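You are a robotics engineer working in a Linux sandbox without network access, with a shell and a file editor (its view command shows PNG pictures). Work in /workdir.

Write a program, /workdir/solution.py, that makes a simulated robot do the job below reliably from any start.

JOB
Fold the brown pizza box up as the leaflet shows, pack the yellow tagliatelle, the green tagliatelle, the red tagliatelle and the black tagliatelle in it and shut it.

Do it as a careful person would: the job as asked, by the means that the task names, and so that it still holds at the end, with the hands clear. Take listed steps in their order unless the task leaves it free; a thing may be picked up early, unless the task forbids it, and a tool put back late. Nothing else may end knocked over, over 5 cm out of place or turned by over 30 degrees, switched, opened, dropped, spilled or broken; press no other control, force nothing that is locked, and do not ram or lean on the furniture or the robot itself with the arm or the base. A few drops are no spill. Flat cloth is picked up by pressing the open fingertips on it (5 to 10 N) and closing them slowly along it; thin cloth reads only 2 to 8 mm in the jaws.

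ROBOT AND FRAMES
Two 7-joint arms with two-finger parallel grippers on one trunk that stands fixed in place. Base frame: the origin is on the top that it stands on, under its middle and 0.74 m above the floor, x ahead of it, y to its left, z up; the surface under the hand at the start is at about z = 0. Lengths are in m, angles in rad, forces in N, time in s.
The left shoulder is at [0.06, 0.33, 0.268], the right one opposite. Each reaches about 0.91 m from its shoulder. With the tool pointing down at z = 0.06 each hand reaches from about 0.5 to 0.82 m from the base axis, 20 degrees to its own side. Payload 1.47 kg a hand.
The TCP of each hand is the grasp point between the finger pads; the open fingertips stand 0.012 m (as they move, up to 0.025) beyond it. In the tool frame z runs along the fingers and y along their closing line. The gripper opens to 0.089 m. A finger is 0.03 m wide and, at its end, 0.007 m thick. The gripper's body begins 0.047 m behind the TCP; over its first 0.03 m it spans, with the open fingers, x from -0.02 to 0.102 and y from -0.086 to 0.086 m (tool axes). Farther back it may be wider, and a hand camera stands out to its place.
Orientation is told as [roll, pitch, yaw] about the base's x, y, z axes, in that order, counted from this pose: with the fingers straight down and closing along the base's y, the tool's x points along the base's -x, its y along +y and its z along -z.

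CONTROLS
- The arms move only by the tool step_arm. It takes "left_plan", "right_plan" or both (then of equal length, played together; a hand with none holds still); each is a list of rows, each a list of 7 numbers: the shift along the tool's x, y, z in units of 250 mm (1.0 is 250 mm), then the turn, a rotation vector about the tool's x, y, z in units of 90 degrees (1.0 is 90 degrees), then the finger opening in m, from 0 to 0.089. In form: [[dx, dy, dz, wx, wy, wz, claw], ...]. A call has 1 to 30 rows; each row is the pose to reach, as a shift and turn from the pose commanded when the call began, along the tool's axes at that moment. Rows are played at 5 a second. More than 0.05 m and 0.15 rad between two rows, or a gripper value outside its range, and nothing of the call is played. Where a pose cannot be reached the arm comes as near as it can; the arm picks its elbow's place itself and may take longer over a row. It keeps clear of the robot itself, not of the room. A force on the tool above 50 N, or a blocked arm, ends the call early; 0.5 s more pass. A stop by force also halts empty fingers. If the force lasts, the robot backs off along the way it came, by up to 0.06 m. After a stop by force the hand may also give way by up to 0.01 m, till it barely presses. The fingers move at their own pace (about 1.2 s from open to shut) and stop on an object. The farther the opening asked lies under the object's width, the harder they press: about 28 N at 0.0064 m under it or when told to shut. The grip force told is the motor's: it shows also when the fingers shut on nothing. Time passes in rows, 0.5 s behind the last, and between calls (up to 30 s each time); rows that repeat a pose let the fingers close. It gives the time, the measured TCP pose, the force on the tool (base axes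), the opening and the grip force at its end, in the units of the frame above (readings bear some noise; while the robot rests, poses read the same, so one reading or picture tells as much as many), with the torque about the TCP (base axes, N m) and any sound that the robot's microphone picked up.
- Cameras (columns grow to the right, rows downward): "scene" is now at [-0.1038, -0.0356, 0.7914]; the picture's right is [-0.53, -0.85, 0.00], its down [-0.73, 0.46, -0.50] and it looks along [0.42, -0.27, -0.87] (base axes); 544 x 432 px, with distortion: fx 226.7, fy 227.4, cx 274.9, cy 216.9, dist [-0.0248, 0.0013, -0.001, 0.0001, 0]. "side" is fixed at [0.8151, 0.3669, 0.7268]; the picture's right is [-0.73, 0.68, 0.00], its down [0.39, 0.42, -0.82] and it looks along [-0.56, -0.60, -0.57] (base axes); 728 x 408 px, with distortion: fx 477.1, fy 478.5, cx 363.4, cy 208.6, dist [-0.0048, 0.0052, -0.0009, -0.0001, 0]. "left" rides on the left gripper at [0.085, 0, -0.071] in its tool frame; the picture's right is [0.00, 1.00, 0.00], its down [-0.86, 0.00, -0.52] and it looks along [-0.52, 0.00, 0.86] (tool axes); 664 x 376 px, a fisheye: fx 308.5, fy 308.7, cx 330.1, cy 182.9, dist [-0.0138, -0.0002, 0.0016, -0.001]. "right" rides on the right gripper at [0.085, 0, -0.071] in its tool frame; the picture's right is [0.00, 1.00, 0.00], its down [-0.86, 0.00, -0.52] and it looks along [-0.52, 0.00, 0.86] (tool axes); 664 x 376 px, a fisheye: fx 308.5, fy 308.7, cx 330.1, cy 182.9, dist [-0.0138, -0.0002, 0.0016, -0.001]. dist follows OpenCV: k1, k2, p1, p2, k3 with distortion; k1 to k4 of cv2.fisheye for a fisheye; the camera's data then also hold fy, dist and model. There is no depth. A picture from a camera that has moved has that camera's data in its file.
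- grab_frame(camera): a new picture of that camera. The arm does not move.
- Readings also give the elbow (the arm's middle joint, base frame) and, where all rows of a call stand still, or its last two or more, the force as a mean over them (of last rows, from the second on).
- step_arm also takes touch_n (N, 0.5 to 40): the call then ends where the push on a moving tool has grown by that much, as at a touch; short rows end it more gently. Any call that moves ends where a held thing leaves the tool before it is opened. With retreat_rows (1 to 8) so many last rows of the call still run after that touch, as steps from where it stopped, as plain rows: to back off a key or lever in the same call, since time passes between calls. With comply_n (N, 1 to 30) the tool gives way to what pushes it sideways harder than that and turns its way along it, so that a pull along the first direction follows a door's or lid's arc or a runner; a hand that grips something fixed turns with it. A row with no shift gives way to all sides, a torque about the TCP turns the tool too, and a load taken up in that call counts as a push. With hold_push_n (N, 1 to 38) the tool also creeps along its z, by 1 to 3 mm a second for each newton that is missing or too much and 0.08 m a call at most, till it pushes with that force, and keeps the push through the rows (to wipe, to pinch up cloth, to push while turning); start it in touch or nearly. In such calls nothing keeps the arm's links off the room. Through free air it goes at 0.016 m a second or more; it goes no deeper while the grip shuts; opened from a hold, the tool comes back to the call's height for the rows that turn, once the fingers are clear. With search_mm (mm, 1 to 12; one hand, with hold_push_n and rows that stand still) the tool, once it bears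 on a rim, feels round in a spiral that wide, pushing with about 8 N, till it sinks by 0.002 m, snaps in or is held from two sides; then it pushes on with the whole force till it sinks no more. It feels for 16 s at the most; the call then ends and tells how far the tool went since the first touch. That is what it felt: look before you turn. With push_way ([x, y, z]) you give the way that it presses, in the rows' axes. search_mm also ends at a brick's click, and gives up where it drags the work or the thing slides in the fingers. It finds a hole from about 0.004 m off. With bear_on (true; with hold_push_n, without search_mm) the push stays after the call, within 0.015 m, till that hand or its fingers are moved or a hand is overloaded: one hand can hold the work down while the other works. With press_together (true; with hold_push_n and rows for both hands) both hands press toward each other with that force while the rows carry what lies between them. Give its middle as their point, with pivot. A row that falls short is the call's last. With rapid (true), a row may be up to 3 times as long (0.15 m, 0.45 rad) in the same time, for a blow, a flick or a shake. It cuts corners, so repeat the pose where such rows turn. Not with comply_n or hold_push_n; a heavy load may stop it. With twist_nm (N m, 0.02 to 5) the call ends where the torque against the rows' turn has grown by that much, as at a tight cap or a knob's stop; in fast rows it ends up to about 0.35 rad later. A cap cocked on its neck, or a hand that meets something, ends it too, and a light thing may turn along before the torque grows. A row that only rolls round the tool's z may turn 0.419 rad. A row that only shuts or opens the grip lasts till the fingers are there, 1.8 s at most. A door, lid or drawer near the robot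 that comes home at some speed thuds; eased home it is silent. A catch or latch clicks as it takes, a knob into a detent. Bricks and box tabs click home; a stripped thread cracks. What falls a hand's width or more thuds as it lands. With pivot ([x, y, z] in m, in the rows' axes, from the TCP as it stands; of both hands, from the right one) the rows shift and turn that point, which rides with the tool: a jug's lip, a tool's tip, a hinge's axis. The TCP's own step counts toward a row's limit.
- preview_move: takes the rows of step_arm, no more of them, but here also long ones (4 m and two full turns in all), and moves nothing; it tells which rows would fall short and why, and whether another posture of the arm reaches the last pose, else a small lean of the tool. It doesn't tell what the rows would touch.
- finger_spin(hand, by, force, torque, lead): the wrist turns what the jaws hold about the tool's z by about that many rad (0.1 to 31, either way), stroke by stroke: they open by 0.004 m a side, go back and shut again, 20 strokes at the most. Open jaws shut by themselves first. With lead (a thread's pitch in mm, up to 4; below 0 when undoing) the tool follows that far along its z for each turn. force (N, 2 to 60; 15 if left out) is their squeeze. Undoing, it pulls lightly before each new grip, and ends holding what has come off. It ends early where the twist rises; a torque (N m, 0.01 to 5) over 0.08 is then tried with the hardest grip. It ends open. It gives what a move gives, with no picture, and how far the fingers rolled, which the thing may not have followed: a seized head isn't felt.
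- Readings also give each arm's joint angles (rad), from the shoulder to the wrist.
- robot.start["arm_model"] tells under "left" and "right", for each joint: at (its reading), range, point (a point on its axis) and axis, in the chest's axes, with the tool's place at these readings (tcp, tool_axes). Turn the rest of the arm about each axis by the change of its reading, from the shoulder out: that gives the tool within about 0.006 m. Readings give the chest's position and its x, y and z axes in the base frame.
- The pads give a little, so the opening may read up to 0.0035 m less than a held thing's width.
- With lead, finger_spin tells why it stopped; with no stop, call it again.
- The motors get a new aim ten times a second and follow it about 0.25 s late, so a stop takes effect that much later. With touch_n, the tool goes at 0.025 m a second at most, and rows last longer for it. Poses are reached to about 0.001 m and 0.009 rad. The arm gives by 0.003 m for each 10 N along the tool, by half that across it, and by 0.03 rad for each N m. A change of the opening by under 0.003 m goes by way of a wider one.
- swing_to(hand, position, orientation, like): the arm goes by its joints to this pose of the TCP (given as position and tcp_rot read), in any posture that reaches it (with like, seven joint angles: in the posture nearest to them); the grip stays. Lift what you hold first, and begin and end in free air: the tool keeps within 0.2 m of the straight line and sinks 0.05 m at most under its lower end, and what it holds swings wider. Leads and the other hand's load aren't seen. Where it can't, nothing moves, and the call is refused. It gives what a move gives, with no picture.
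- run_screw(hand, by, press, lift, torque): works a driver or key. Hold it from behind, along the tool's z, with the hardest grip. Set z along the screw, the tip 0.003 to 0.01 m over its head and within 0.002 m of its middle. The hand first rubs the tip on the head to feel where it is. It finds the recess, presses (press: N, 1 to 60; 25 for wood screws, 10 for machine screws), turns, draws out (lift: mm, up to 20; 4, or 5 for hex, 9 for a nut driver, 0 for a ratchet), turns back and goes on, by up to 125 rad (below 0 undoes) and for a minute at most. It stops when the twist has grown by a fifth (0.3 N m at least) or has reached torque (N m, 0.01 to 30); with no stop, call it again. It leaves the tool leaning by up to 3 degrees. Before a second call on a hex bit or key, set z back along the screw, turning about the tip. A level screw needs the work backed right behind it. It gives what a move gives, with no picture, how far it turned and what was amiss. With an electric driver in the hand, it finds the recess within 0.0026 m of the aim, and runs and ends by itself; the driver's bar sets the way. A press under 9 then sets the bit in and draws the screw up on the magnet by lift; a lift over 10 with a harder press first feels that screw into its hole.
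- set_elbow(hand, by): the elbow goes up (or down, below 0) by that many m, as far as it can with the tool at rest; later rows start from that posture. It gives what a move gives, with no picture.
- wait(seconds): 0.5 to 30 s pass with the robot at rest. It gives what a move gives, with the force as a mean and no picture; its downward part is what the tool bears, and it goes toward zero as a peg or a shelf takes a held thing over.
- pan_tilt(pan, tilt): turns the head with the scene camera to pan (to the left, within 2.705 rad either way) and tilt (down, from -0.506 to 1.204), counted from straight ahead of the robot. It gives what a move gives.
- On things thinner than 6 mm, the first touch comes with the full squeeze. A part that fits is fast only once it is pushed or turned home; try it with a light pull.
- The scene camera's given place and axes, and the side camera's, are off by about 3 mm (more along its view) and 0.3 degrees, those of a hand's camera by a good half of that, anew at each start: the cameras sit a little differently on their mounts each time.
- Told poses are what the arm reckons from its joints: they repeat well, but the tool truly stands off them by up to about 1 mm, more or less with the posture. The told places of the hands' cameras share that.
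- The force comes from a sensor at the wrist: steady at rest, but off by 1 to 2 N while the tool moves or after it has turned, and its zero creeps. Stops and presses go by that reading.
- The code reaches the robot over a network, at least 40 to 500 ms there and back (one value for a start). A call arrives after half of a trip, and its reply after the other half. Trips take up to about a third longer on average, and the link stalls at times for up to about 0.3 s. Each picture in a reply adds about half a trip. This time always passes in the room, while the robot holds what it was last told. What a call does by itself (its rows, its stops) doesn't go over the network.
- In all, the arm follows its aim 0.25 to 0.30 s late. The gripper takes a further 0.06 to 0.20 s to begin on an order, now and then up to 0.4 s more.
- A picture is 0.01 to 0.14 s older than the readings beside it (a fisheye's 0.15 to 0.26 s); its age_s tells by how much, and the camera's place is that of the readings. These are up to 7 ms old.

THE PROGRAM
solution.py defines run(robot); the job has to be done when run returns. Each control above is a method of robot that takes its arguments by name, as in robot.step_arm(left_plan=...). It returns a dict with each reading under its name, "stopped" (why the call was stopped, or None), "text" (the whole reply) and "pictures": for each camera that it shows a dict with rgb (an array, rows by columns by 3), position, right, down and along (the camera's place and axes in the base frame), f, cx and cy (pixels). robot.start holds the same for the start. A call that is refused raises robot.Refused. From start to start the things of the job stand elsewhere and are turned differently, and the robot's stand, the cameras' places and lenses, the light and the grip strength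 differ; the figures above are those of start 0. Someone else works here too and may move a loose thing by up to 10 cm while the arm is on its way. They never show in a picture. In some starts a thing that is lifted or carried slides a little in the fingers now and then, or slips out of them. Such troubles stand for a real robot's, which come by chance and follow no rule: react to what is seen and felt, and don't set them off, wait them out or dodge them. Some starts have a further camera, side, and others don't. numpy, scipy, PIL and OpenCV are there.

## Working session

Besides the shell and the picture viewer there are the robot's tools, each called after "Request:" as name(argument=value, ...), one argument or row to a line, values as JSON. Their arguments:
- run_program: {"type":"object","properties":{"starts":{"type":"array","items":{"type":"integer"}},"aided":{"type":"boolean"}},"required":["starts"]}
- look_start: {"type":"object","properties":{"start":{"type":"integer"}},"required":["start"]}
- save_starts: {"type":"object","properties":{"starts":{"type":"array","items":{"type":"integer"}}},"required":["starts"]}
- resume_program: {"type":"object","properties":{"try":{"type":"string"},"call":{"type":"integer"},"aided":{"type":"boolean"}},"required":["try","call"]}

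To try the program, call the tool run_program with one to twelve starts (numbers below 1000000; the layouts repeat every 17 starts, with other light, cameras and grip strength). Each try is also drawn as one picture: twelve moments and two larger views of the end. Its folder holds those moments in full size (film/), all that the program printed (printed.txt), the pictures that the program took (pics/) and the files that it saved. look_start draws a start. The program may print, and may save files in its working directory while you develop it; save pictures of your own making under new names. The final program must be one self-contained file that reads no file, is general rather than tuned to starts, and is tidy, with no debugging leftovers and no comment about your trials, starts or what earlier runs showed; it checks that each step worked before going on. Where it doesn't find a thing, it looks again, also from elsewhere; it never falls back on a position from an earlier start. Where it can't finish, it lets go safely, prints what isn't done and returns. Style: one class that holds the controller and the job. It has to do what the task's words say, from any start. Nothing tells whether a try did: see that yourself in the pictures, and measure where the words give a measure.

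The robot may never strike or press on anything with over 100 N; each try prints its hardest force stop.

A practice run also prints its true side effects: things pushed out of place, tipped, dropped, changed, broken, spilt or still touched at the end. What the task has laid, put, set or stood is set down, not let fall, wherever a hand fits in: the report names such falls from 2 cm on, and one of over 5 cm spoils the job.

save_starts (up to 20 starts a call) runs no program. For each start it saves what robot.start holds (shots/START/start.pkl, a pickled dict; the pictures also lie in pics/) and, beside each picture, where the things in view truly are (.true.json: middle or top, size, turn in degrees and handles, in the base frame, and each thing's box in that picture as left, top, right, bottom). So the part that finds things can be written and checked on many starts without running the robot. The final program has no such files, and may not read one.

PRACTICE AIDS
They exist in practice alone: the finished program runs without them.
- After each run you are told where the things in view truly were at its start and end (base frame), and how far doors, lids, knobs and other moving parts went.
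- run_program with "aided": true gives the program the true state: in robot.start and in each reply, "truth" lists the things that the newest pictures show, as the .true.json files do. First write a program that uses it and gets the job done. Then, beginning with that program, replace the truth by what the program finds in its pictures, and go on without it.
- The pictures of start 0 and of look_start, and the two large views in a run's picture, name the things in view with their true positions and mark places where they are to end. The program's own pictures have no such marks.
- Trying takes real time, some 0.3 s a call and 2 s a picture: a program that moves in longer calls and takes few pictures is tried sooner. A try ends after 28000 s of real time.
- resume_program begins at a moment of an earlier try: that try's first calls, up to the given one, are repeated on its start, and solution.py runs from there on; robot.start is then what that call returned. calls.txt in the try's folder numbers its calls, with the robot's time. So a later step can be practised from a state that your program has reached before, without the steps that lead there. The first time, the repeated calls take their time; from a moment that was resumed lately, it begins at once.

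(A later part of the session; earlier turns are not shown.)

```bash
cd /workdir; cat src/f_see.py
```

```text
    # ---- seeing ----

    def look_from(self, point, hands=HANDS, height=0.5):
        """Holds a hand's camera straight over a point; lists the hand that got there, if any."""
        yaws = np.arange(12) * np.pi / 6
        rots = turn(Z, yaws) @ TOOL_DOWN @ turn(Y, LENS_TILT)
        strokes = [[(np.array([*point[:2], height]) - rot @ LENS, rot, WIDE)] for rot in rots]
        for plan in self.solo_plans(strokes, hands, np.abs(np.sin(yaws)))[:3]:
            if self.arrange(plan.goals, {plan.hand: WIDE}):
                self.trace("lookout", point, plan.hand, plan.stroke, round(plan.cost, 2))
                return [plan.hand]
        return []

    def shot(self, camera, picture=None):
        """A picture, and the pixels in it that the robot doesn't hide."""
        picture = picture or self.robot.grab_frame(camera=camera)["pictures"][camera]
        centres = [self.balls(hand, self.joints(hand), self.pose(hand)[2]) for hand in HANDS]
        radii = [self.arms[hand]["radius"] for hand in HANDS]
        for p, rot, gap in map(self.pose, HANDS):
            centres.append(p + (FINGER_BALLS * [1, gap / 2 + 0.004, 1] + fingertip(gap) * Z) @ rot.T)
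            radii.append(np.full(len(FINGER_BALLS), 0.01))
        for a, b, radius in self.fixed_parts():
            centres.append(np.linspace(a, b, int(np.linalg.norm(np.subtract(b, a)) / radius) + 2))
            radii.append(np.full(len(centres[-1]), radius))
        return camera, picture, uncovered(picture, np.vstack(centres), np.concatenate(radii))

    def view(self, camera, picture, clear):
        return View(camera, picture, layers(picture, self.tints[camera], clear), 1.0 if camera in HANDS else 0.4)

    def views(self, *cameras):
        return [self.view(*self.shot(camera)) for camera in cameras]

    def survey(self):
        """Looks down on the table from several points till everything on it is found."""
        shots = [self.shot(*entry) for entry in self.now["pictures"].items() if entry[0] in CAMERAS]
        self.map_room()
        for hand in HANDS:
            self.shift(hand, max(HEADROOM + 0.05 - self.tip(hand)[2], 0) * Z)
        for count, point in enumerate(LOOKOUTS, 1):
            shots += [self.shot(hand) for hand in self.look_from(point, [("right",), ("left",), HANDS][min(count, 3) - 1])]
            if count >= 4 and self.find_all(shots):
                self.map_room()
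                return
        raise Hitch("the box and the leaflet are not to be seen")

    def find_all(self, shots):
        """Finds the table, the leaflet, the blank, the nests and whatever else lies about."""
        for camera in {shot[0] for shot in shots}:
            self.tints[camera] = table_tint([picture for name, picture, _ in shots if name == camera])
        views = [self.view(*shot) for shot in shots]
        green = sum(lay_out(view, MAP, table=1).area for view in views)
        top = ndimage.binary_opening(green > 0.5 + sum(lay_out(view, MAP, floor=0.5).area for view in views), iterations=3)
        if top.sum() < 1000:
            return False
        parts = ndimage.label(ndimage.binary_dilation(top, iterations=25))[0]
        top &= parts == np.bincount(parts[top]).argmax()
        centre, size, yaw = cv2.minAreaRect(MAP[top][:, :2].astype("f4"))
        yaw = (yaw + 90 * (size[0] > size[1]) + 90) % 180 - 90
        self.table = np.array([*centre, np.radians(yaw), *np.sort(size) / 2 + CELL / 2])
        inside = self.table_margin(MAP) > 0
        sheets = [lay_out(view, MAP, paper=0.6, floor=0.3, table=-1) for view in views]
        leaflet, paper = locate([sheet._replace(area=np.minimum(sheet.area, inside)) for sheet in sheets], leaflet_solids(HOME))
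        sheets = [lay_out(view, MAP, box=1) for view in views]
        open_to = [cover(sheet, leaflet_solids(leaflet)) == 0 for sheet in sheets]
        blank = carried(SLABS, panel_frames(HOME, {}))
        place, card = locate([sheet._replace(area=sheet.area * seen * inside) for sheet, seen in zip(sheets, open_to)], blank)
        self.trace("support", paper, card)
        if min(paper, card) < 30000:
            return False
        other = sum(lay_out(view, MAP, seen=1, table=-1).area * seen for view, seen in zip(views, open_to))
        under = ndimage.binary_dilation(cover(sheets[0], standing(blank, place)))
        loose = ndimage.binary_opening((other > 0.5) & (other > 2 * green) & inside & ~under, np.ones((3, 3)))
        self.leaflet, self.place = leaflet, place
        self.clutter = CELL * np.where(loose, 0.5 - ndimage.distance_transform_edt(loose), ndimage.distance_transform_edt(~loose) - 0.5)
        self.fit_box(views)
        for colour in NEST_SPOTS:
            self.find_nest(colour, views)
        loose &= 2 * sum(lay_out(view, MAP, card=1).area for view in views) < other
        for foot in self.nests.values():
            loose &= np.linalg.norm(MAP - foot, axis=-1) > 0.05
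        self.odds = MAP[ndimage.binary_opening(loose, np.ones((3, 3)))]
        return True

    def past_leaflet(self, sheet):
        """Blanks out what the leaflet hides, unless the camera is right beside it."""
        hidden = cover(sheet, leaflet_solids(self.leaflet)) * (sheet.eye[2] > LEAFLET[2])
        return sheet._replace(area=sheet.area * (hidden == 0))

    def seek_nest(self, colour, views):
        """Finds a nest in the views at hand, or else by looking down from one point after another."""
        points = iter([self.nests.get(colour, self.place), self.place, *LOOKOUTS])
        while not self.find_nest(colour, views):
            point = next(points, None)
            if point is None:
                raise Hitch(f"the {colour} tagliatelle is not to be seen")
            views = self.views("scene", *self.look_from(point))

    def look(self, tag, views=()):
        """Brings what is known about the box up to date; gives the views."""
        views = [*views, *self.views("scene", *HANDS)]
        self.fit_box(views)
        return views

    def inspect(self):
        """Takes a thorough look at the box, from either end."""
        views = []
        for depth in (-0.16, 0.2):
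            views += self.views(*self.look_from(standing(depth * Y, self.place), height=0.36))
        return self.look("inspect", views[:-1])

    def find_nest(self, colour, views):
        """Finds a nest by its colour, and by the colour around it whether it stands on the table, the board or the box."""
        def evidence(grid):
            sheets = [self.past_leaflet(lay_out(view, grid, seen=-1, **{colour: 2})) for view in views]
            return [sheet._replace(area=sheet.area * np.clip(4 * unit(sheet.eye - grid)[..., 2] - 1.6, 0, 1).astype("f4"))
                    for sheet in sheets]

        votes = sum(np.maximum(sheet.area, 0.15 * sheet.area) for sheet in evidence(MAP + 0.02 * Z))
        votes = cv2.GaussianBlur(votes, (0, 0), 1.5) - cv2.GaussianBlur(np.maximum(votes, 0), (0, 0), 5)
        votes *= (self.table_margin(MAP) > 0.01) * (leaflet_distance(self.leaflet, MAP) > 0.01)
        if colour in self.nests:
            votes *= 1 + np.exp(-(np.linalg.norm(MAP - self.nests[colour], axis=-1) / 0.1) ** 2)
        foot = MAP.reshape(-1, 3)[votes.argmax()]
        ring = foot + turn(Z, np.arange(24).reshape(4, 6) * np.pi / 12) @ X * 0.036
        card, table = np.sum([view.weight * np.sum(seen_at(view, ring, "card", "table"), (1, 2)) for view in views], 0)
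        on_box = any(cv2.pointPolygonTest(outline[:, :2].astype("f4"), foot[:2], False) > 0
                     for outline in outlines(self.place, self.folds).values() if outline[:, 2].max() < 0.01)
        level = CARD if on_box else BOARD if card > table else 0.0
        sheets = evidence(table_grid(foot, 0.1, 0.001))
        foot, _ = climb(lambda foot: support(sheets, nest_solid(foot)), foot + level * Z, 0.008 * np.eye(3)[:2], 4)
        inside, near = ([support([sheet._replace(area=np.maximum(sheet.area, 0))], solid) for sheet in sheets]
                        for solid in (nest_solid(foot), 1.8 * nest_solid(HOME) + foot))
        self.trace("nest", colour, foot, votes.max(), np.round(inside), np.round(near))
        if sum(inside) < max(1000, 0.7 * sum(near)):
            return False
        self.nests[colour] = foot
        return True

    def box_sheets(self, views):
        """What the views tell about the box around its place. The leaflet's drawings and the board look like card."""
        grid, sheets = table_grid(standing(0.08 * Y, self.place), 0.52, 0.004), []
        corners = np.vstack(list(outlines(self.place, self.folds).values()))
        for view in views:
            area, rims = (cv2.GaussianBlur(layer, (0, 0), 0.8) for layer in seen_at(view, grid, "box", "rim"))
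            sheet = Sheet(view.picture["position"], grid[0, 0, :2], 0.004, area)
            leaflet = ndimage.binary_dilation(cover(sheet, leaflet_solids(self.leaflet)), iterations=2)
            hides = leaflet_distance(self.leaflet, np.linspace(sheet.eye, corners, 40)[:-2]).min() < 0
            trust = view.weight * ~(leaflet & (hides | (area > 0))) * ((area < 0) | (sample(self.clutter, grid) > 0.005))
            sheets.append(sheet._replace(area=trust * np.minimum(area, 0.6 * area), rims=RIM_WEIGHT * trust * rims))
        return sheets

    def guess_box(self, views):
        """Roughly the place and the folds that best explain the views, as one row of numbers."""
        expected = np.r_[self.place, [self.folds[name] for name in FOLDS]]
        doubt, sheets = np.r_[0.01, 0.01, 0.04, np.full(len(FOLDS), 10.0)], self.box_sheets(views)
        hidden = PANELS if self.folds["lid"] > 45 else [name for name in PANELS if "inner wall" in self.done and "front" in name]
        rims = {name: points for name, points in RIMS.items() if name in self.bent and name not in hidden or name == "base"}

        def score(values):
            frames = panel_frames(values[:3], dict(zip(FOLDS, values[3:])))
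            return (support(sheets, carried(SLABS, frames), carried(rims, frames))
                    - PRIOR * np.log1p(np.abs(values - expected) / doubt).sum())

        axes, moves = np.eye(len(expected)), turn(Z, self.place[2]).T
        moves[2] = 4 * (Z + 0.07 * moves[0])
        moves = moves @ axes[:3]

        def guesses(values):
            rows = []
            for guess in FOLD_GUESSES:
                if set(guess) <= self.touched and (len(guess) > 1 or len(self.touched) < 3):
                    rows.append(values.copy())
                    rows[-1][[3 + FOLDS.index(name) for name in guess]] = list(guess.values())
            return sorted(rows, key=score)

        best = max((climb(score, start, 0.024 * moves, 4)[0] for start in [expected, *guesses(expected)[-2:]]), key=score)
        best = max([best, *guesses(best)[-1:]], key=score)
        return climb(score, best, np.vstack([0.004 * moves, 8 * axes[3:][self.loose_folds()]]), 2)[0]

    def loose_folds(self):
        """Tells for each fold whether it has been worked on since it was last known, and stands free."""
        free = self.touched if len(self.touched) < 3 else self.touched & {"front wall", "lid"}
        if "back wall" in self.bent and self.folds["back wall"] < 80:
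            free = free | {"back wall", "lid"}
        return np.array([name in free for name in FOLDS])

    def fit_box(self, views):
        """Fits the box to its outline in the views, and learns on the way how the cameras sit on their mounts."""
        values, loose = self.guess_box(views), self.loose_folds()
        count, jumped = len(values), np.linalg.norm((values[:3] - self.place) * [1, 1, 0.3]) > 0.012
        prior = np.r_[values[:3] if jumped else self.place, values[3:], self.mounts]
        doubt = np.r_[0.004, 0.004, 0.02, np.where(loose, 6.0, [2.5 if name in self.bent else 0.7 for name in FOLDS])]
        stiffness = linalg.block_diag(np.diag(doubt ** -2), np.linalg.inv(self.mount_doubt))
        values = np.r_[values, self.mounts]

        def edges_at(values):
            return carried(EDGES, panel_frames(values[:3], dict(zip(FOLDS, values[3:]))))

        for tolerance in (0.005, 0.003, 0.002, 0.0012, 0.0012):
            edges, nudges = edges_at(values), 0.01 * np.diag(doubt)
            solids = carried(SLABS, panel_frames(values[:3], dict(zip(FOLDS, values[3:]))))
            motion = np.stack([(edges_at(values[:count] + nudge) - edges)[:, 0] / nudge.sum() for nudge in nudges], -1)
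            normal, pull = stiffness.copy(), stiffness @ (prior - values)
            for view in views:
                mount = count + 6 * CAMERAS.index(view.camera) + np.arange(6)
                axes = np.array([view.picture[key] for key in ("right", "down", "along")])
                eye, spin = view.picture["position"] + values[mount[:3]] @ axes, values[mount[3:]] @ axes
                turned = dict(zip(("right", "down", "along"), axes + np.cross(spin, axes)), position=eye)
                chosen, across, offset, pixel = outline_offsets(view._replace(picture={**view.picture, **turned}), solids, edges)
                rows = np.zeros((len(chosen), len(values)))
                rows[:, :count] = np.einsum("nk,nkp->np", across, motion[chosen])
                rows[:, mount] = -np.hstack([across @ axes.T, np.cross(edges[chosen, 0] - eye, across) @ axes.T])
                weight = 1 / (EDGE_NOISE ** 2 + (3 * pixel) ** 2) / (1 + (offset / (tolerance + pixel)) ** 2) ** 2
                normal += rows.T @ (rows * weight[:, None])
                pull += rows.T @ (offset * weight)
            values = values + np.linalg.solve(normal, pull)
        covariance = np.linalg.inv(normal)
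        self.place, self.mounts = values[:3], values[count:]
        self.mount_doubt = covariance[count:, count:] + (MOUNT_DRIFT * np.diag(MOUNT_DOUBT)) ** 2
        self.folds.update(zip(FOLDS, np.where(loose, values[3:count], prior[3:count])))
        return np.sqrt(np.diag(covariance)[:3])
```

```bash
cd /workdir; cat src/e_act.py
```

```text
    # ---- holding the box down ----

    def hold_strokes(self, points, away_from, folds, height=CARD, leans=(0.0, 0.3), sides=(0.0,)):
        """Ways to press the shut fingertips on one of the points."""
        touches = []
        for point in points:
            point = np.array([*point, height])
            away = unit((point - away_from) * [1, 1, 0])
            for lean, side, yaw in itertools.product(leans, sides, np.arange(6) * np.pi / 3):
                rot = turn(np.cross(Z, away), lean) @ turn(away, side) @ upright(turn(Z, yaw) @ away)
                touches.append(tip_pose(point + Z * (np.abs(rot[2, :2]) @ [0.013, 0.006]), rot, 0.0))
        balls = hand_balls(*(np.array(column) for column in zip(*touches)))
        clear = box_gap(HOME, folds, balls[:, 2:], HAND_RADII[2:]) > 0.003
        return [[raised(touch, 0.085), touch] for touch, good in zip(touches, clear) if good]

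    def press(self, hand, hold, push):
        """Presses on the box with the given push (box frame)."""
        touch, wanted = placed(self.place, hold[1]), -turn(Z, self.place[2]) @ push
        self.move(hand, [raised(touch, 0.008)])
        landing = self.tip(hand)
        self.move(hand, [raised(touch, push[2] / 7000)], step=0.007)
        for _ in range(5):
            error = self.force(hand) - wanted
            if np.linalg.norm(error) < max(0.13 * np.linalg.norm(wanted), 3):
                break
            self.shift(hand, np.clip(error / 3000, -0.005, 0.005))
        self.trace("press", hand, self.force(hand), 1000 * (self.tip(hand) - landing))
        if self.force(hand)[2] < wanted[2] / 2:
            raise Hitch("the holding hand found nothing to press on")
        slip = (self.tip(hand) - landing) * [1, 1, 0]
        self.place = self.place + slip * max(0, 1 - 0.001 / max(np.linalg.norm(slip), 1e-6))

    def ease(self, hand):
        """Takes back the push of a holding hand, without rubbing it over the card."""
        rest = self.pose(hand)
        self.move(hand, [raised((rest[0], *self.aim[hand][1:]), -0.002)])

    def let_go(self, hand):
        self.ease(hand)
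        self.move(hand, [raised(self.aim[hand], 0.006), raised(self.aim[hand], 0.088)])

    # ---- the steps' tasks ----

    def task(self, name, folds):
        """The choices for one step, on a box that is folded as given. Another try favours other choices."""
        if name in NEST_SPOTS:
            return self.pack_task(name, folds)
        kind = {"inner wall": self.roll_task, "back wall": self.lift_task, "lid": self.shut_task}
        strokes, holds, push, handicap = kind.get(name, self.ear_task if "ear" in name else self.flap_task)(name, folds)
        rng, spread = np.random.default_rng(self.tries[name]), 1.5 * (self.tries[name] > 0)
        handicap = handicap + np.add.outer(rng.uniform(0, spread, len(strokes)), rng.uniform(0, spread, len(holds)))
        passed = SWEEPS.get(name, RESTS[name])
        stages = [{**folds, **{key: share * angle for key, angle in passed.items()}} for share in (0.25, 0.5, 0.75, 1)]
        sweep = np.vstack([subdivided(outline, 0.05) for stage in stages for outline in outlines(HOME, stage).values()])
        sweep = sweep[sweep[:, 2] > 0.02]
        return Task(strokes, holds, push, sweep[np.unique((sweep / 0.035).round(), axis=0, return_index=True)[1]], handicap)

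    def do_step(self, name, task, plans):
        """Presses the box down with one hand and does the step with the other; tells whether it came to that."""
        for plan in plans[:4]:
            if self.arrange(plan.goals, {plan.hand: task.strokes[plan.stroke][0][2], OTHER[plan.hand]: 0.0}):
                break
        else:
            raise Hitch("the arms found no way to the box")
        self.trace("STEP", name, round(plan.cost, 2), plan.hand, plan.stroke, task.holds[plan.hold][1][0])
        if not self.stayed(name):
            return False
        self.press(OTHER[plan.hand], task.holds[plan.hold], task.push)
        self.touched = set(RESTS[name]) | ({PANELS[name][0]} if "ear" in name else set())
        self.bent |= self.touched
        self.tries[name] += 1
        kind = {"inner wall": self.roll_front, "back wall": self.raise_lid, "lid": self.shut_lid}
        kind.get(name, self.fold_ear if "ear" in name else self.fold_flap)(name, plan, task)
        self.folds.update(RESTS[name])
        return True

    def play(self, hand, poses, **options):
        """Plays poses that are given in the box frame."""
        self.move(hand, [placed(self.place, pose) for pose in poses], **options)

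    # ---- sides, wings and the lid's flap ----

    def edge_stroke(self, crease, out, face, path):
        """A hand's poses for a path (outward from a crease, up) of the lower edge of one of its faces."""
        kind, sign, tilt = face
        if kind == "pad":
            rot, gap, offset = turn(np.cross(out, Z), -0.04) @ upright(sign * out), WIDE, [0, sign * WIDE / 2, 0]
        else:
            rot, gap = turn(np.cross(out, Z), 0.015) @ upright(sign * np.cross(Z, out)), 0.0
            offset = [sign * 0.015, 0, 0]
        rot, corner = turn(out, tilt) @ rot, (0.015 if kind == "pad" else 0.007) * abs(np.sin(tilt))
        return [tip_pose(crease + u * out + (z + corner) * Z - rot @ offset, rot, gap) for u, z in path]

    def push_path(self, name):
        """A flap's length, and the path of a finger's edge that pushes it over once it is a little raised."""
        _, crease, out, outline = PANELS[name]
        length = ((outline - crease) @ out).max()
        path = [(length * np.cos(t) + CARD / 2 * np.sin(t), max(0.003, length * np.sin(t) - 0.017 + 0.004 * t))
                for t in np.radians(np.linspace(25, 80, 5))]
        grip = length - 0.012
        for t in np.radians(np.linspace(92, BENDS[name.split()[-1]][0], 5)):
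            path.append((grip * np.cos(t) + CARD / 2 * np.sin(t), CARD / 2 + grip * np.sin(t) - CARD / 2 * np.cos(t)))
        return length, path

    def flap_options(self, name):
        """Where along a flap, and with which face, a hand may push it."""
        _, crease, out, _ = PANELS[name]
        offsets = (-0.03, 0, 0.03) if "wing" in name else (-0.05, -0.025, 0, 0.025, 0.05)
        return [(crease * [1, 1, 0] + offset * np.cross(Z, out), out, face) for offset in offsets
                for face in itertools.product(("pad", "rim"), (1, -1), FLAP_TILTS)]

    def flap_task(self, name, folds):
        _, crease, out, _ = PANELS[name]
        (length, path), options, along = self.push_path(name), self.flap_options(name), np.cross(Z, out)
        sketch = [(length + 0.008, 0.09), (length + 0.008, 0), path[2], path[5], path[7], path[-1], (path[-1][0], 0.09)]
        if name == "lid flap":
            depths = (0.16,)
        else:
            side, part = name.split(" ", 1)
            depths = (0.14, 0.2) if part == "side" and folds[OTHER[side] + " side"] < 10 else (0.11, 0.14)
        holds = self.hold_strokes([(crease - depth * out + offset * along)[:2] for depth in depths
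                                   for offset in (-0.06, -0.03, 0, 0.03, 0.06)], crease, folds, sides=(0, -0.3, 0.3))
        tips = np.array([p + rot[:, 2] * fingertip(0) for _, (p, rot, _) in holds])
        slant = np.array([abs(rot[:, 2] @ along) for _, (_, rot, _) in holds])
        handicap = [(((tips - point) @ along) / 0.06) ** 2 + slant + 2.5 * abs(face[2]) for point, _, face in options]
        return [self.edge_stroke(*option, sketch) for option in options], holds, 7 * out - HOLD_FORCE * Z, np.array(handicap)

    def lies_flat(self, name):
        return sum(self.folds[part] for part in RESTS[name]) < 18

    def pry(self, name, hand, option, length):
        """Feels for a flat flap's edge, pushes hard against it and carries it up by friction."""
        def follow_edge(points, **options):
            self.play(hand, self.edge_stroke(*option, points), **options)

        way, preload = turn(Z, self.place[2]) @ option[1], min(14 + 3 * self.tries[name], 23)
        follow_edge([(length + 0.011, z) for z in (0.012, 0.005, 0.002, 0.001, 0.0002, -0.0005, -0.0012)])
        floor = (self.pose(hand)[0] - self.edge_stroke(*option, [(length, 0)])[0][0])[2]
        low, reach = floor - 0.0008, length - 0.004
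        self.trace("floor", round(floor, 4), self.force(hand))
        follow_edge([(length + 0.001, low), (reach, low)], step=0.006)
        for _ in range(4):
            short = preload - self.force(hand) @ way
            if short < 5:
                break
            reach -= min(0.005, short / 2800)
            follow_edge([(reach, low)])
        give = (self.pose(hand)[0] - self.aim[hand][0]) @ way
        shift = reach + give - length
        radius = length - give - max(0, preload - self.force(hand) @ way) / 2800
        self.trace("pry floor %.1f shift %.1f force %.0f" % (floor * 1000, shift * 1000, self.force(hand) @ way))
        if self.force(hand) @ way < 5:
            raise Hitch("the finger missed the card's edge")
        self.place = self.place + shift * way
        follow_edge([(radius * np.cos(t), floor + CARD / 2 * (1 - np.cos(t)) + radius * np.sin(t))
                     for t in np.radians([3, 8, 15, 24, 34, 45, 55])])

    def fold_flap(self, name, plan, _):
        hand, (length, path), (crease, out, face) = plan.hand, self.push_path(name), self.flap_options(name)[plan.stroke]
        approach = [(length + 0.008, 0.012), (length + 0.004, 0.004)]
        if self.lies_flat(name):
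            self.pry(name, hand, (crease, out, face), length)
            approach = [(length + 0.006) * np.array([np.cos(t), np.sin(t)]) for t in np.radians([55, 40, 25])] + approach
        self.play(hand, self.edge_stroke(crease, out, face, approach))
        self.play(hand, self.edge_stroke(crease, out, face, path))
        self.wait(DWELL)
        self.peek("bent", hand)
        self.play(hand, self.edge_stroke(crease, out, face, [(path[-1][0] + 0.012, 0.06), (path[-1][0] + 0.02, 0.09)]))
        self.let_go(OTHER[hand])
        for ear in PANELS:
            if PANELS[ear][0] == name:
                self.folds[ear] = EAR_SPLAY[1]
                self.bent.add(ear)

    # ---- ears ----

    def ear_stroke(self, name, folds, yaw, lean):
        """A sweep that turns an ear inward about its upright crease, for a shut hand that leans over the box."""
        side, crease, out, _ = PANELS[name]
        rot, shift = panel_frames(HOME, folds)[side]
        up, inward = rot @ PANELS[side][2], rot @ Z
        foot = rot @ (PANELS[side][1] + crease * Y) + shift + 0.016 * up
        tool = turn(np.cross(up, inward), lean) @ turn(up, yaw) @ np.column_stack([np.cross(out, -up), out, -up])
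        poses = []
        start = -100 if self.tries[name] else EAR_SPLAY[-1]
        for t, clear in zip(np.radians(np.linspace(start, BENDS["ear"][0], 10)), [0.008] + [0] * 9):
            along, normal = out * np.cos(t) + inward * np.sin(t), inward * np.cos(t) - out * np.sin(t)
            corner = tool[:, :2] @ (np.tanh(6 * normal @ tool[:, :2]) * [0.015, 0.011])
            clear += 0.037 * lean * max(np.cos(t), 0)
            poses.append(tip_pose(foot + 0.038 * along - (CARD / 2 + clear) * normal - corner, tool, 0.0))
        last = poses[-1][0] - 0.012 * normal
        return [(poses[0][0] + 0.07 * up, tool, 0.0), *poses, (last + 0.012 * up, tool, 0.0), (last + 0.07 * up, tool, 0.0)]

    def nudge_stroke(self, name, tool):
        """A shut hand's push that sets the side wall upright next to one of its ears."""
        side, crease, _, _ = PANELS[name]
        out = PANELS[side][2]
        rot = upright(unit(tool[:, 1] * [1, 1, 0]))
        corner = np.abs(out @ rot[:, :2]) @ [0.015, 0.007]
        wall = PANELS[side][1] * X + 0.6 * crease * Y + (corner + CARD / 2) * out
        return [tip_pose(wall + u * out + z * Z, rot, 0.0)
                for u, z in [(0.024, 0.08), (0.024, 0.038), (-0.001, 0.038), (0.012, 0.042), (0.012, 0.09)]]

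    def ear_task(self, name, folds):
        side, crease, _, _ = PANELS[name]
        options = list(itertools.product(np.arange(8) * np.pi / 4, (0, 0.35)))
        strokes = [self.ear_stroke(name, folds, *option) for option in options]
        if any(folds[ear] > 45 for ear, panel in PANELS.items() if panel[0] == side and ear != name):
            strokes = [stroke + self.nudge_stroke(name, stroke[0][1]) for stroke in strokes]
        points = [(x, y) for x in (-0.055, 0, 0.055) for y in (-0.06, 0, 0.06) if np.hypot(x - crease[0], y - crease[1]) > 0.15]
        return strokes, self.hold_strokes(points, crease, folds, leans=(0, 0.35)), -15 * Z, np.array(options)[:, 1:]

    def fold_ear(self, name, plan, task):
        hand, stroke = plan.hand, task.strokes[plan.stroke]
        self.play(hand, stroke[1:11], step=0.025)
        self.wait(DWELL * (0.6 if "front" in name else 0.2))
        self.peek("bent", hand)
        self.play(hand, stroke[11:16], step=0.025)
        if stroke[16:]:
            self.wait(DWELL / 2)
            self.play(hand, stroke[16:], step=0.025)
        self.let_go(OTHER[hand])

    # ---- the front wall ----

    def roll_stroke(self, sign, tilt, path):
        """A hand's poses for a path of its inner fingertip: outward from the front crease, up, lean, opening (mm)."""
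        poses = []
        for u, z, lean, gap in path:
            rot = turn(X, np.radians(lean)) @ upright(sign * Y) @ turn(Y, tilt)
            corner = 0.015 * np.sign(tilt) * rot[:, 0] * [0, 1, 1]
            poses.append(tip_pose(corner + [0, -0.0965 - u / 1000, z / 1000], rot, gap / 1000, sign))
        return poses

    def roll_paths(self, sign, tilt):
        """The poses that curl the front over, straddle it, tuck the inner wall in and lean the palm on the wall's top.

        The front wall leans out a little till the inner wall has pushed the ears down, as they would wedge it otherwise.
        """
        curl = [(122, 25, 0, 0), (118, 4, 0, 0), (106, 16, 0, 0), (98, 42, 0, 0), (80, 63, 0, 0), (54, 79, 0, 0),
                (26, 83, 0, 0), (4, 78, 0, 0), (-9, 71, 0, 0)]
        catch = [(-8, 70, 0, 20), (-7, 70, 0, 40), *[(-6, 69.5, 2, 56)] * 3, (-5, 68.5, 14, 56), (-4, 68, 35, 56),
                 (-3, 68, 35, 52), (-2, 68, 36, 48), (-2, 68, 37, 44), (-4, 68, 38, 40), (-8, 68, 38, 35), (-12, 67, 38, 30)]
        tuck = [(-20, 66, 38, 30), (-21, 60, 33, 30), (-22, 52, 26, 30), (-23.8, 41, 19, 30), (-25.8, 32, 13, 30),
                (-21, 26, 9, 24), (-16.9, 23.4, 6, 18.5), (-8, 22, 0, 9), (-3.3, 22, 0, 0)]
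        rot = upright(sign * Y)
        lean = [tip_pose([0, -0.0932, z] + rot[:, 0] * x, rot @ turn(Y, max(tilt, np.radians(angle))), 0.012)
                for x, z, angle in [(0.01, 0.028, 20), (0.03, 0.03, 45), (0.03, 0.022, 45)]]
        return *(self.roll_stroke(sign, tilt, path) for path in (curl, catch, tuck)), lean

    def roll_task(self, name, folds):
        strokes, hover = [], 0.14 if self.tries[name] else 0.09
        for sign, tilt in ROLL_GRIPS:
            curl, catch, tuck, lean = self.roll_paths(sign, tilt)
< truncated lines 256-265 >
...      if self.lies_flat(name):
            self.pry(name, hand, option, FRONT_FLAP)
            around = [(FRONT_FLAP + 0.008) * np.array([np.cos(t), np.sin(t)]) for t in np.radians([55, 40])]
            self.play(hand, self.edge_stroke(*option, around + [(FRONT_FLAP + 0.02, 0.04)]))
            self.play(hand, self.roll_stroke(sign, tilt, [(70, 65, 0, 89), (100, 65, 0, 0), (122, 65, 0, 0)]))
        else:
            self.play(hand, self.roll_stroke(sign, tilt, [(122, 125, 0, 0)]))
        if self.folds["front wall"] > 5 or self.folds["inner wall"] > 60:
            lift = [(122, 25, 0, 0), (100, 3, 0, 0), (55, 3, 0, 0), (42, 14, 0, 0), (25, 30, 0, 0), (11, 38, 0, 0), (90, 45, 0, 0)]
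            self.play(hand, self.roll_stroke(sign, tilt, lift), step=0.012)
            curl = curl[4:]
        for path in (curl, catch):
            self.play(hand, path, step=0.015, turn_step=0.1)
            self.peek("roll", hand)
        self.heard = ""
        self.play(hand, tuck + tuck[-1:] * 2, step=0.005, turn_step=0.04)
        self.peek("roll", hand)
        if not 0.002 < self.now[hand + "_opening"] < 0.028:
            raise Hitch("the fingers did not close on the double wall")
        self.ease(OTHER[hand])
        self.play(hand, lean, step=0.008, turn_step=0.1)
        clicked = any(self.push_home(hand) for _ in range(3))
        self.grip(hand, 0.03)
        self.shift(hand, 0.085 * Z)
        self.let_go(OTHER[hand])
        if clicked:
            self.touched = set()

    def push_home(self, hand):
        """Pinches the double wall and bears down on it, giving way sideways; tells whether its tabs clicked."""
        self.grip(hand, 0.0)
        self.grip(hand, 0.007)
        self.trace("pinch", self.now[hand + "_opening"], self.force(hand))
        for _ in range(14):
            if "click" in self.heard:
                break
            force = self.force(hand)
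            self.shift(hand, np.clip(force * [1, 1, 0] / 6000, -0.002, 0.002) - min(0.003, (44 - force[2]) / 3500) * Z)
        self.peek("click" if "click" in self.heard else "NO CLICK", hand)
        self.shift(hand, 0.012 * Z, step=0.006)
        return "click" in self.heard

    # ---- the lid ----

    def lift_task(self, name, folds):
        """A hand pinches a wing and turns the back wall up by it while the lid lags behind, then straightens the lid."""
        flat, strokes, handicap = {**folds, "back wall": 0, "lid": 0}, [], []
        states = [*np.linspace((folds["back wall"], folds["lid"]), (88, LID_LAG), 11), (70, -20), (52, -1), (36, 16)]
        frames = [panel_frames(HOME, {**folds, "back wall": wall, "lid": lid})["lid"] for wall, lid in states]
        for side, along, lean, tilt, sign in itertools.product(HANDS, (-0.045, 0.01), (0.2, 0.45, 0.7), (0.03, 0.22), (1, -1)):
            _, crease, out, _ = PANELS[side + " lid wing"]
            wing = turn(np.cross(out, Z), np.radians(RESTS[side + " lid wing"][side + " lid wing"]) + tilt)
            tool = turn(wing @ Z, lean * out[0]) @ np.column_stack([np.cross(sign * wing @ Z, -wing @ out), sign * wing @ Z, -wing @ out])
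            p = tip_pose(crease + along * Y + (0.01 + 0.015 * np.sin(lean)) * wing @ out, tool, 0.0)[0]
            if box_gap(HOME, flat, hand_balls(p, tool, 0.04)[6:], HAND_RADII[6:]) > 0.003:
                arc = [(rot @ p + shift, rot @ tool, 0.0) for rot, shift in frames]
                first, last = (*arc[0][:2], 0.04), (*arc[-1][:2], 0.04)
                strokes.append([raised(first, 0.07), first, *arc, raised(last, 0.05)])
                handicap.append([2 * abs(tilt) + 0.3 * (along > 0)])
        holds = [self.tuck_paths(*grip)[0] for grip in TUCK_GRIPS]
        if not self.packed():
            holds += self.hold_strokes(itertools.product((-0.04, 0, 0.04), (-0.035, 0.01)), 0.3 * Y,
                                       {**folds, **SWEEPS[name]}, CARD, (0.1, 0.4), (0, -0.4, 0.4))
        return strokes, holds, -25 * Z, np.array(handicap)

    def raise_lid(self, name, plan, task):
        hand, stroke = plan.hand, task.strokes[plan.stroke]
        self.play(hand, stroke[1:2])
        self.grip(hand, 0.0)
        if self.now[hand + "_opening"] < 0.0008:
            raise Hitch("the fingers missed the lid")
        self.play(hand, stroke[3:-4], step=0.025)
        self.wait(DWELL)
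        self.peek("lifted", "scene")
        self.play(hand, stroke[-4:-1], step=0.015)
        self.peek("straight", "scene")
        self.grip(hand, 0.04)
        self.play(hand, stroke[-1:])
        self.let_go(OTHER[hand])

    def lid_point(self, rise, along):
        """The point on the lid's outside, so far from its hinge, when it stands by rise (degrees) over the box."""
        return PANELS["back wall"][1] + 0.0532 * Z + turn(X, np.radians(180 - rise)) @ [0, along, -CARD / 2]

    def sweep_axes(self):
        """Ways to hold a shut hand, leaning back so far that only its fingertips meet the upright lid."""
        found = []
        for yaw, side in itertools.product(np.radians(np.arange(-120, 121, 30)), (-0.5, -0.25, 0, 0.25, 0.5)):
            rots = turn(X, -np.arange(0.35, 0.76, 0.05)) @ turn(Y, side) @ upright(turn(Z, yaw) @ X)
            found += [rot for rot in rots if (hand_balls(*touching(HOME, Y, rot))[4:, 1] - HAND_RADII[4:]).min() > 0.004][:1]
        return found

    def sweep_paths(self, rot):
        """A shut hand's poses that stand the lid up from behind, push it over the box, and then back the box up.

        The fingers slide toward the hinge only while the lid is upright, as that would buckle it otherwise.
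        """
        stand = []
        for t, clear in zip(np.radians([9, 11, 22, 32, 45, 60, 75]), (0.025, 0, 0, 0, 0, 0, 0)):
            corner = PANELS["back wall"][1] + turn(X, t) @ [0, 0.2365, -CARD / 2]
            stand.append(touching(corner + clear * Y + (0.028 - 0.006 * t) * rot[:, 2], Y, rot))
        stand += [touching(np.array([0, 0.1, z]), Y, rot) for z in (0.215, 0.095)]
        push = [touching(self.lid_point(rise, along), turn(X, np.radians(90 - rise)) @ Y, rot)
                for rise, along in ((75, 0.044), (62, 0.047), (52, 0.049), (43, 0.051), (32, 0.051))]
        stop = [touching(np.array([0, y, z]), Y, rot) for y, z in ((0.075, 0.11), (0.125, 0.085), (0.12, 0.036), (0.0985, 0.036))]
        return [(stand[0][0] + 0.1 * Z - 0.045 * rot[:, 2], rot, 0.0), *stand], push, stop

    def tuck_paths(self, sign, tilt, crosswise):
        """A hand's poses that hold the front wall down, go over to the lid, and there tuck the flap in with the free finger."""
        def axes(lean):
            return turn(X, lean) @ upright(sign * Y) @ turn(Y, tilt)

        rot = turn(X, 0.45) @ turn(Y, -sign * tilt) @ upright(-X) if crosswise else axes(0.56)
        touch, tuck = touching(np.array([0, -0.094, WALL_HEIGHT]), Z, rot), []
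        away = [raised(touch, 0.006), tip_pose([0, -0.125, 0.105], rot, 0.0), tip_pose([0, -0.135, 0.185], axes(0.25), 0.0)]
        for rise, along, lean, gap in [(35, 0.166, 9, WIDE), (26, 0.166, 12, WIDE), (17, 0.167, 14, WIDE),
                                       (17, 0.167, 14, 0.052), (17, 0.15, 14, 0.052), (17, 0.13, 14, 0.052),
                                       (13, 0.131, 17, 0.052), (10.5, 0.134, 19, 0.052), (10, 0.145, 10, 0.07),
                                       (8, 0.16, 5, WIDE), (-1.5, 0.16, 5, WIDE)]:
            rot = axes(np.radians(lean))
            tuck.append(tip_pose(self.lid_point(rise, along) + 0.015 * np.sign(tilt) * rot[:, 0], rot, gap, sign))
        return [raised(touch, 0.085), touch], [*away, raised(tuck[0], 0.04)], tuck

    def shut_task(self, name, folds):
        strokes = [[*stand[:2], stand[5], *stand[7:], push[-1], stop[-1]] for stand, push, stop in map(self.sweep_paths, self.sweep_axes())]
        holds = [[*hold, *over[1:], tuck[2], tuck[5], tuck[-1]]
                 for hold, over, tuck in (self.tuck_paths(*grip) for grip in TUCK_GRIPS)]
        handicap = np.add.outer([abs(stroke[0][1][0, 2]) for stroke in strokes], [abs(tilt) for _, tilt, _ in TUCK_GRIPS])
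        return strokes, holds, -28 * Z, 0.6 * handicap

    def shut_lid(self, name, plan, task):
        rear, front = plan.hand, OTHER[plan.hand]
        stand, push, stop = self.sweep_paths(task.strokes[plan.stroke][0][1])
        _, over, tuck = self.tuck_paths(*TUCK_GRIPS[plan.hold])
        self.play(rear, stand[1:], step=0.02)
        self.peek("stood", "scene")
        self.play(rear, push[:-1], step=0.01)
        self.wait(DWELL / 2)
        self.peek("swept", "scene")
        self.ease(front)
        self.play(front, over[:-1])
        self.peek("free", "scene")
        self.play(rear, push[-1:], step=0.01)
        self.peek("low", "scene")
        self.play(front, over[-1:] + tuck[:2], step=0.02)
        self.play(rear, stop[:2])
        self.play(front, tuck[2:3], step=0.02)
        self.play(rear, stop[2:], step=0.02)
        self.peek("stop", "scene")
        self.play(front, tuck[3:6], step=0.008)
        self.peek("tucked", front)
        self.play(front, tuck[6:], step=0.008)
        self.peek("home", front)
        self.shift(front, 0.08 * Z)
        self.play(rear, [stop[2], raised(stop[2], 0.08)])

    # ---- the nests ----

    def packed(self):
        return [colour for colour in NEST_SPOTS if colour in self.done]

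    def nest_grasps(self, foot, tilt, gap):
        """Ways down to a nest that stands at the foot point, for a hand that leans by tilt."""
        strokes = []
        for yaw in np.arange(12) * np.pi / 6:
            rot = upright(turn(Z, yaw) @ X) @ turn(Y, tilt)
            p = tip_pose(foot + (0.005 + 0.015 * abs(np.sin(tilt))) * Z + rot[:, 2] * [1, 1, 0] * 0.004, rot, 0.055)[0]
            strokes.append([(p + 0.1 * Z, rot, gap), (p, rot, gap)])
        return strokes

    def put_choices(self, colour, tilt):
        """The strokes that set a nest down on its spot in the box, and the handicap of each."""
        strokes = self.nest_grasps(standing(np.array([*NEST_SPOTS[colour], CARD]), self.place), tilt, NEST_GRIP)
        balls = np.array([hand_balls(*down[:2], 0.066) for _, down in strokes])
        return strokes, self.tightness(colour, balls, 0.012)

    def tightness(self, colour, balls, allowance=0.0):
        """The cost of each hand's balls being near the box's walls, the other nests or other things on the table."""
        gap = box_gap(self.place, self.folds, balls[:, 2:], HAND_RADII[2:])
        others = [(foot, NEST_RADIUS - allowance) for other, foot in self.nests.items() if other != colour]
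        for foot, radius in others + [(point, CELL) for point in self.odds]:
            gap = np.minimum(gap, (np.linalg.norm(balls - foot - 0.014 * Z, axis=-1) - HAND_RADII).min(1) - radius)
        return 80 * np.maximum(0.008 - gap, 0)

    def pick_plans(self, colour):
        """For each hand and tilt that gets at a nest, the best plans to take it."""
        plans = {}
        for tilt in NEST_TILTS:
            strokes = self.nest_grasps(self.nests[colour], tilt, 0.078)
            handicap = self.tightness(colour, np.array([hand_balls(*down) for _, down in strokes])) + 0.5 * abs(tilt)
            plans.update({(hand, tilt): self.solo_plans(strokes, (hand,), handicap)[:2] for hand in HANDS})
        if not any(plans.values()):
            raise Hitch("no hand gets at it")
        return {grasp: found for grasp, found in plans.items() if found}

    def pack_task(self, colour, _):
        """The strokes that set a nest down in the box, for the hand that takes it up best."""
        costs = {grasp: plans[0].cost for grasp, plans in self.pick_plans(colour).items()}
        good = [grasp for grasp, cost in costs.items() if cost < min(costs.values()) + 1]
        strokes = [stroke for tilt in {tilt for _, tilt in good}
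                   for stroke in self.nest_grasps(np.array([*NEST_SPOTS[colour], CARD]), tilt, NEST_GRIP)]
        balls = standing(np.array([hand_balls(*down[:2], 0.066) for _, down in strokes]), self.place)
        handicap = self.tightness(colour, balls, 0.012)[:, None]
        return Task(strokes, [], None, None, handicap - handicap.min(), tuple({hand for hand, _ in good}))

    def pick(self, colour):
        """Takes a nest up; gives the hand that holds it and that hand's tilt."""
        plans = []
        for (hand, tilt), picks in self.pick_plans(colour).items():
            puts, handicap = self.put_choices(colour, tilt)
            plans += [(plan.cost + put.cost, tilt, plan) for put in self.solo_plans(puts, (hand,), handicap)[:1] for plan in picks]
        for cost, tilt, plan in sorted(plans, key=lambda entry: entry[0])[:5]:
            if self.arrange(plan.goals, {plan.hand: 0.078}):
                break
        else:
            raise Hitch("no hand gets at it")
        self.trace("pick", colour, round(cost, 2), plan.hand, tilt)
        hand, planned = plan.hand, self.nests[colour]
        if not self.find_nest(colour, self.views(hand)) or np.linalg.norm(self.nests[colour] - planned) > 0.025:
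            raise Hitch("it is not where it was")
        over, down = self.nest_grasps(self.nests[colour], tilt, 0.078)[plan.stroke]
        self.move(hand, [over, raised(down, 0.04)], step=0.03)
        if not self.try_move(hand, [down], step=0.01, touch_n=6):
            if self.pose(hand)[0][2] > down[0][2] + BOARD:
                raise Hitch("a finger came down on something")
            self.shift(hand, 0.005 * Z)
        self.grip(hand, NEST_GRIP)
        self.trace("grasp", self.now[hand + "_opening"], self.now[hand + "_grasp_force"], self.force(hand))
        self.shift(hand, 0.1 * Z, step=0.025)
        return hand, tilt

    def holds_nest(self, hand):
        return self.now[hand + "_grasp_force"] > 2 and self.now[hand + "_opening"] > NEST_GRIP + 0.001

    def put(self, colour, hand, tilt):
        for _ in range(3):
            strokes, handicap = self.put_choices(colour, tilt)
            plan = next((plan for plan in self.solo_plans(strokes, (hand,), handicap)[:4]
                         if self.holds_nest(hand) and self.arrange(plan.goals, {})), None)
            if not self.holds_nest(hand):
                raise Hitch("it slipped out of the fingers")
            if plan is not None and self.stayed("put"):
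                break
        else:
            raise Hitch("the arm found no way to the box")
        over, down = self.put_choices(colour, tilt)[0][plan.stroke]
        self.move(hand, [over, raised(down, 0.03)], step=0.03)
        self.try_move(hand, [raised(down, -0.002)], step=0.01, touch_n=4)
        self.trace("put", round(plan.cost, 2), "over %.1f" % (1000 * (self.pose(hand)[0] - down[0])[2]), self.force(hand), self.now[hand + "_opening"])
        held = self.holds_nest(hand)
        self.nests[colour] = self.tip(hand) * [1, 1, 0] + CARD * Z
        self.grip(hand, 0.064)
        self.shift(hand, 0.1 * Z)
        if not held:
            raise Hitch("it slipped out of the fingers")
```

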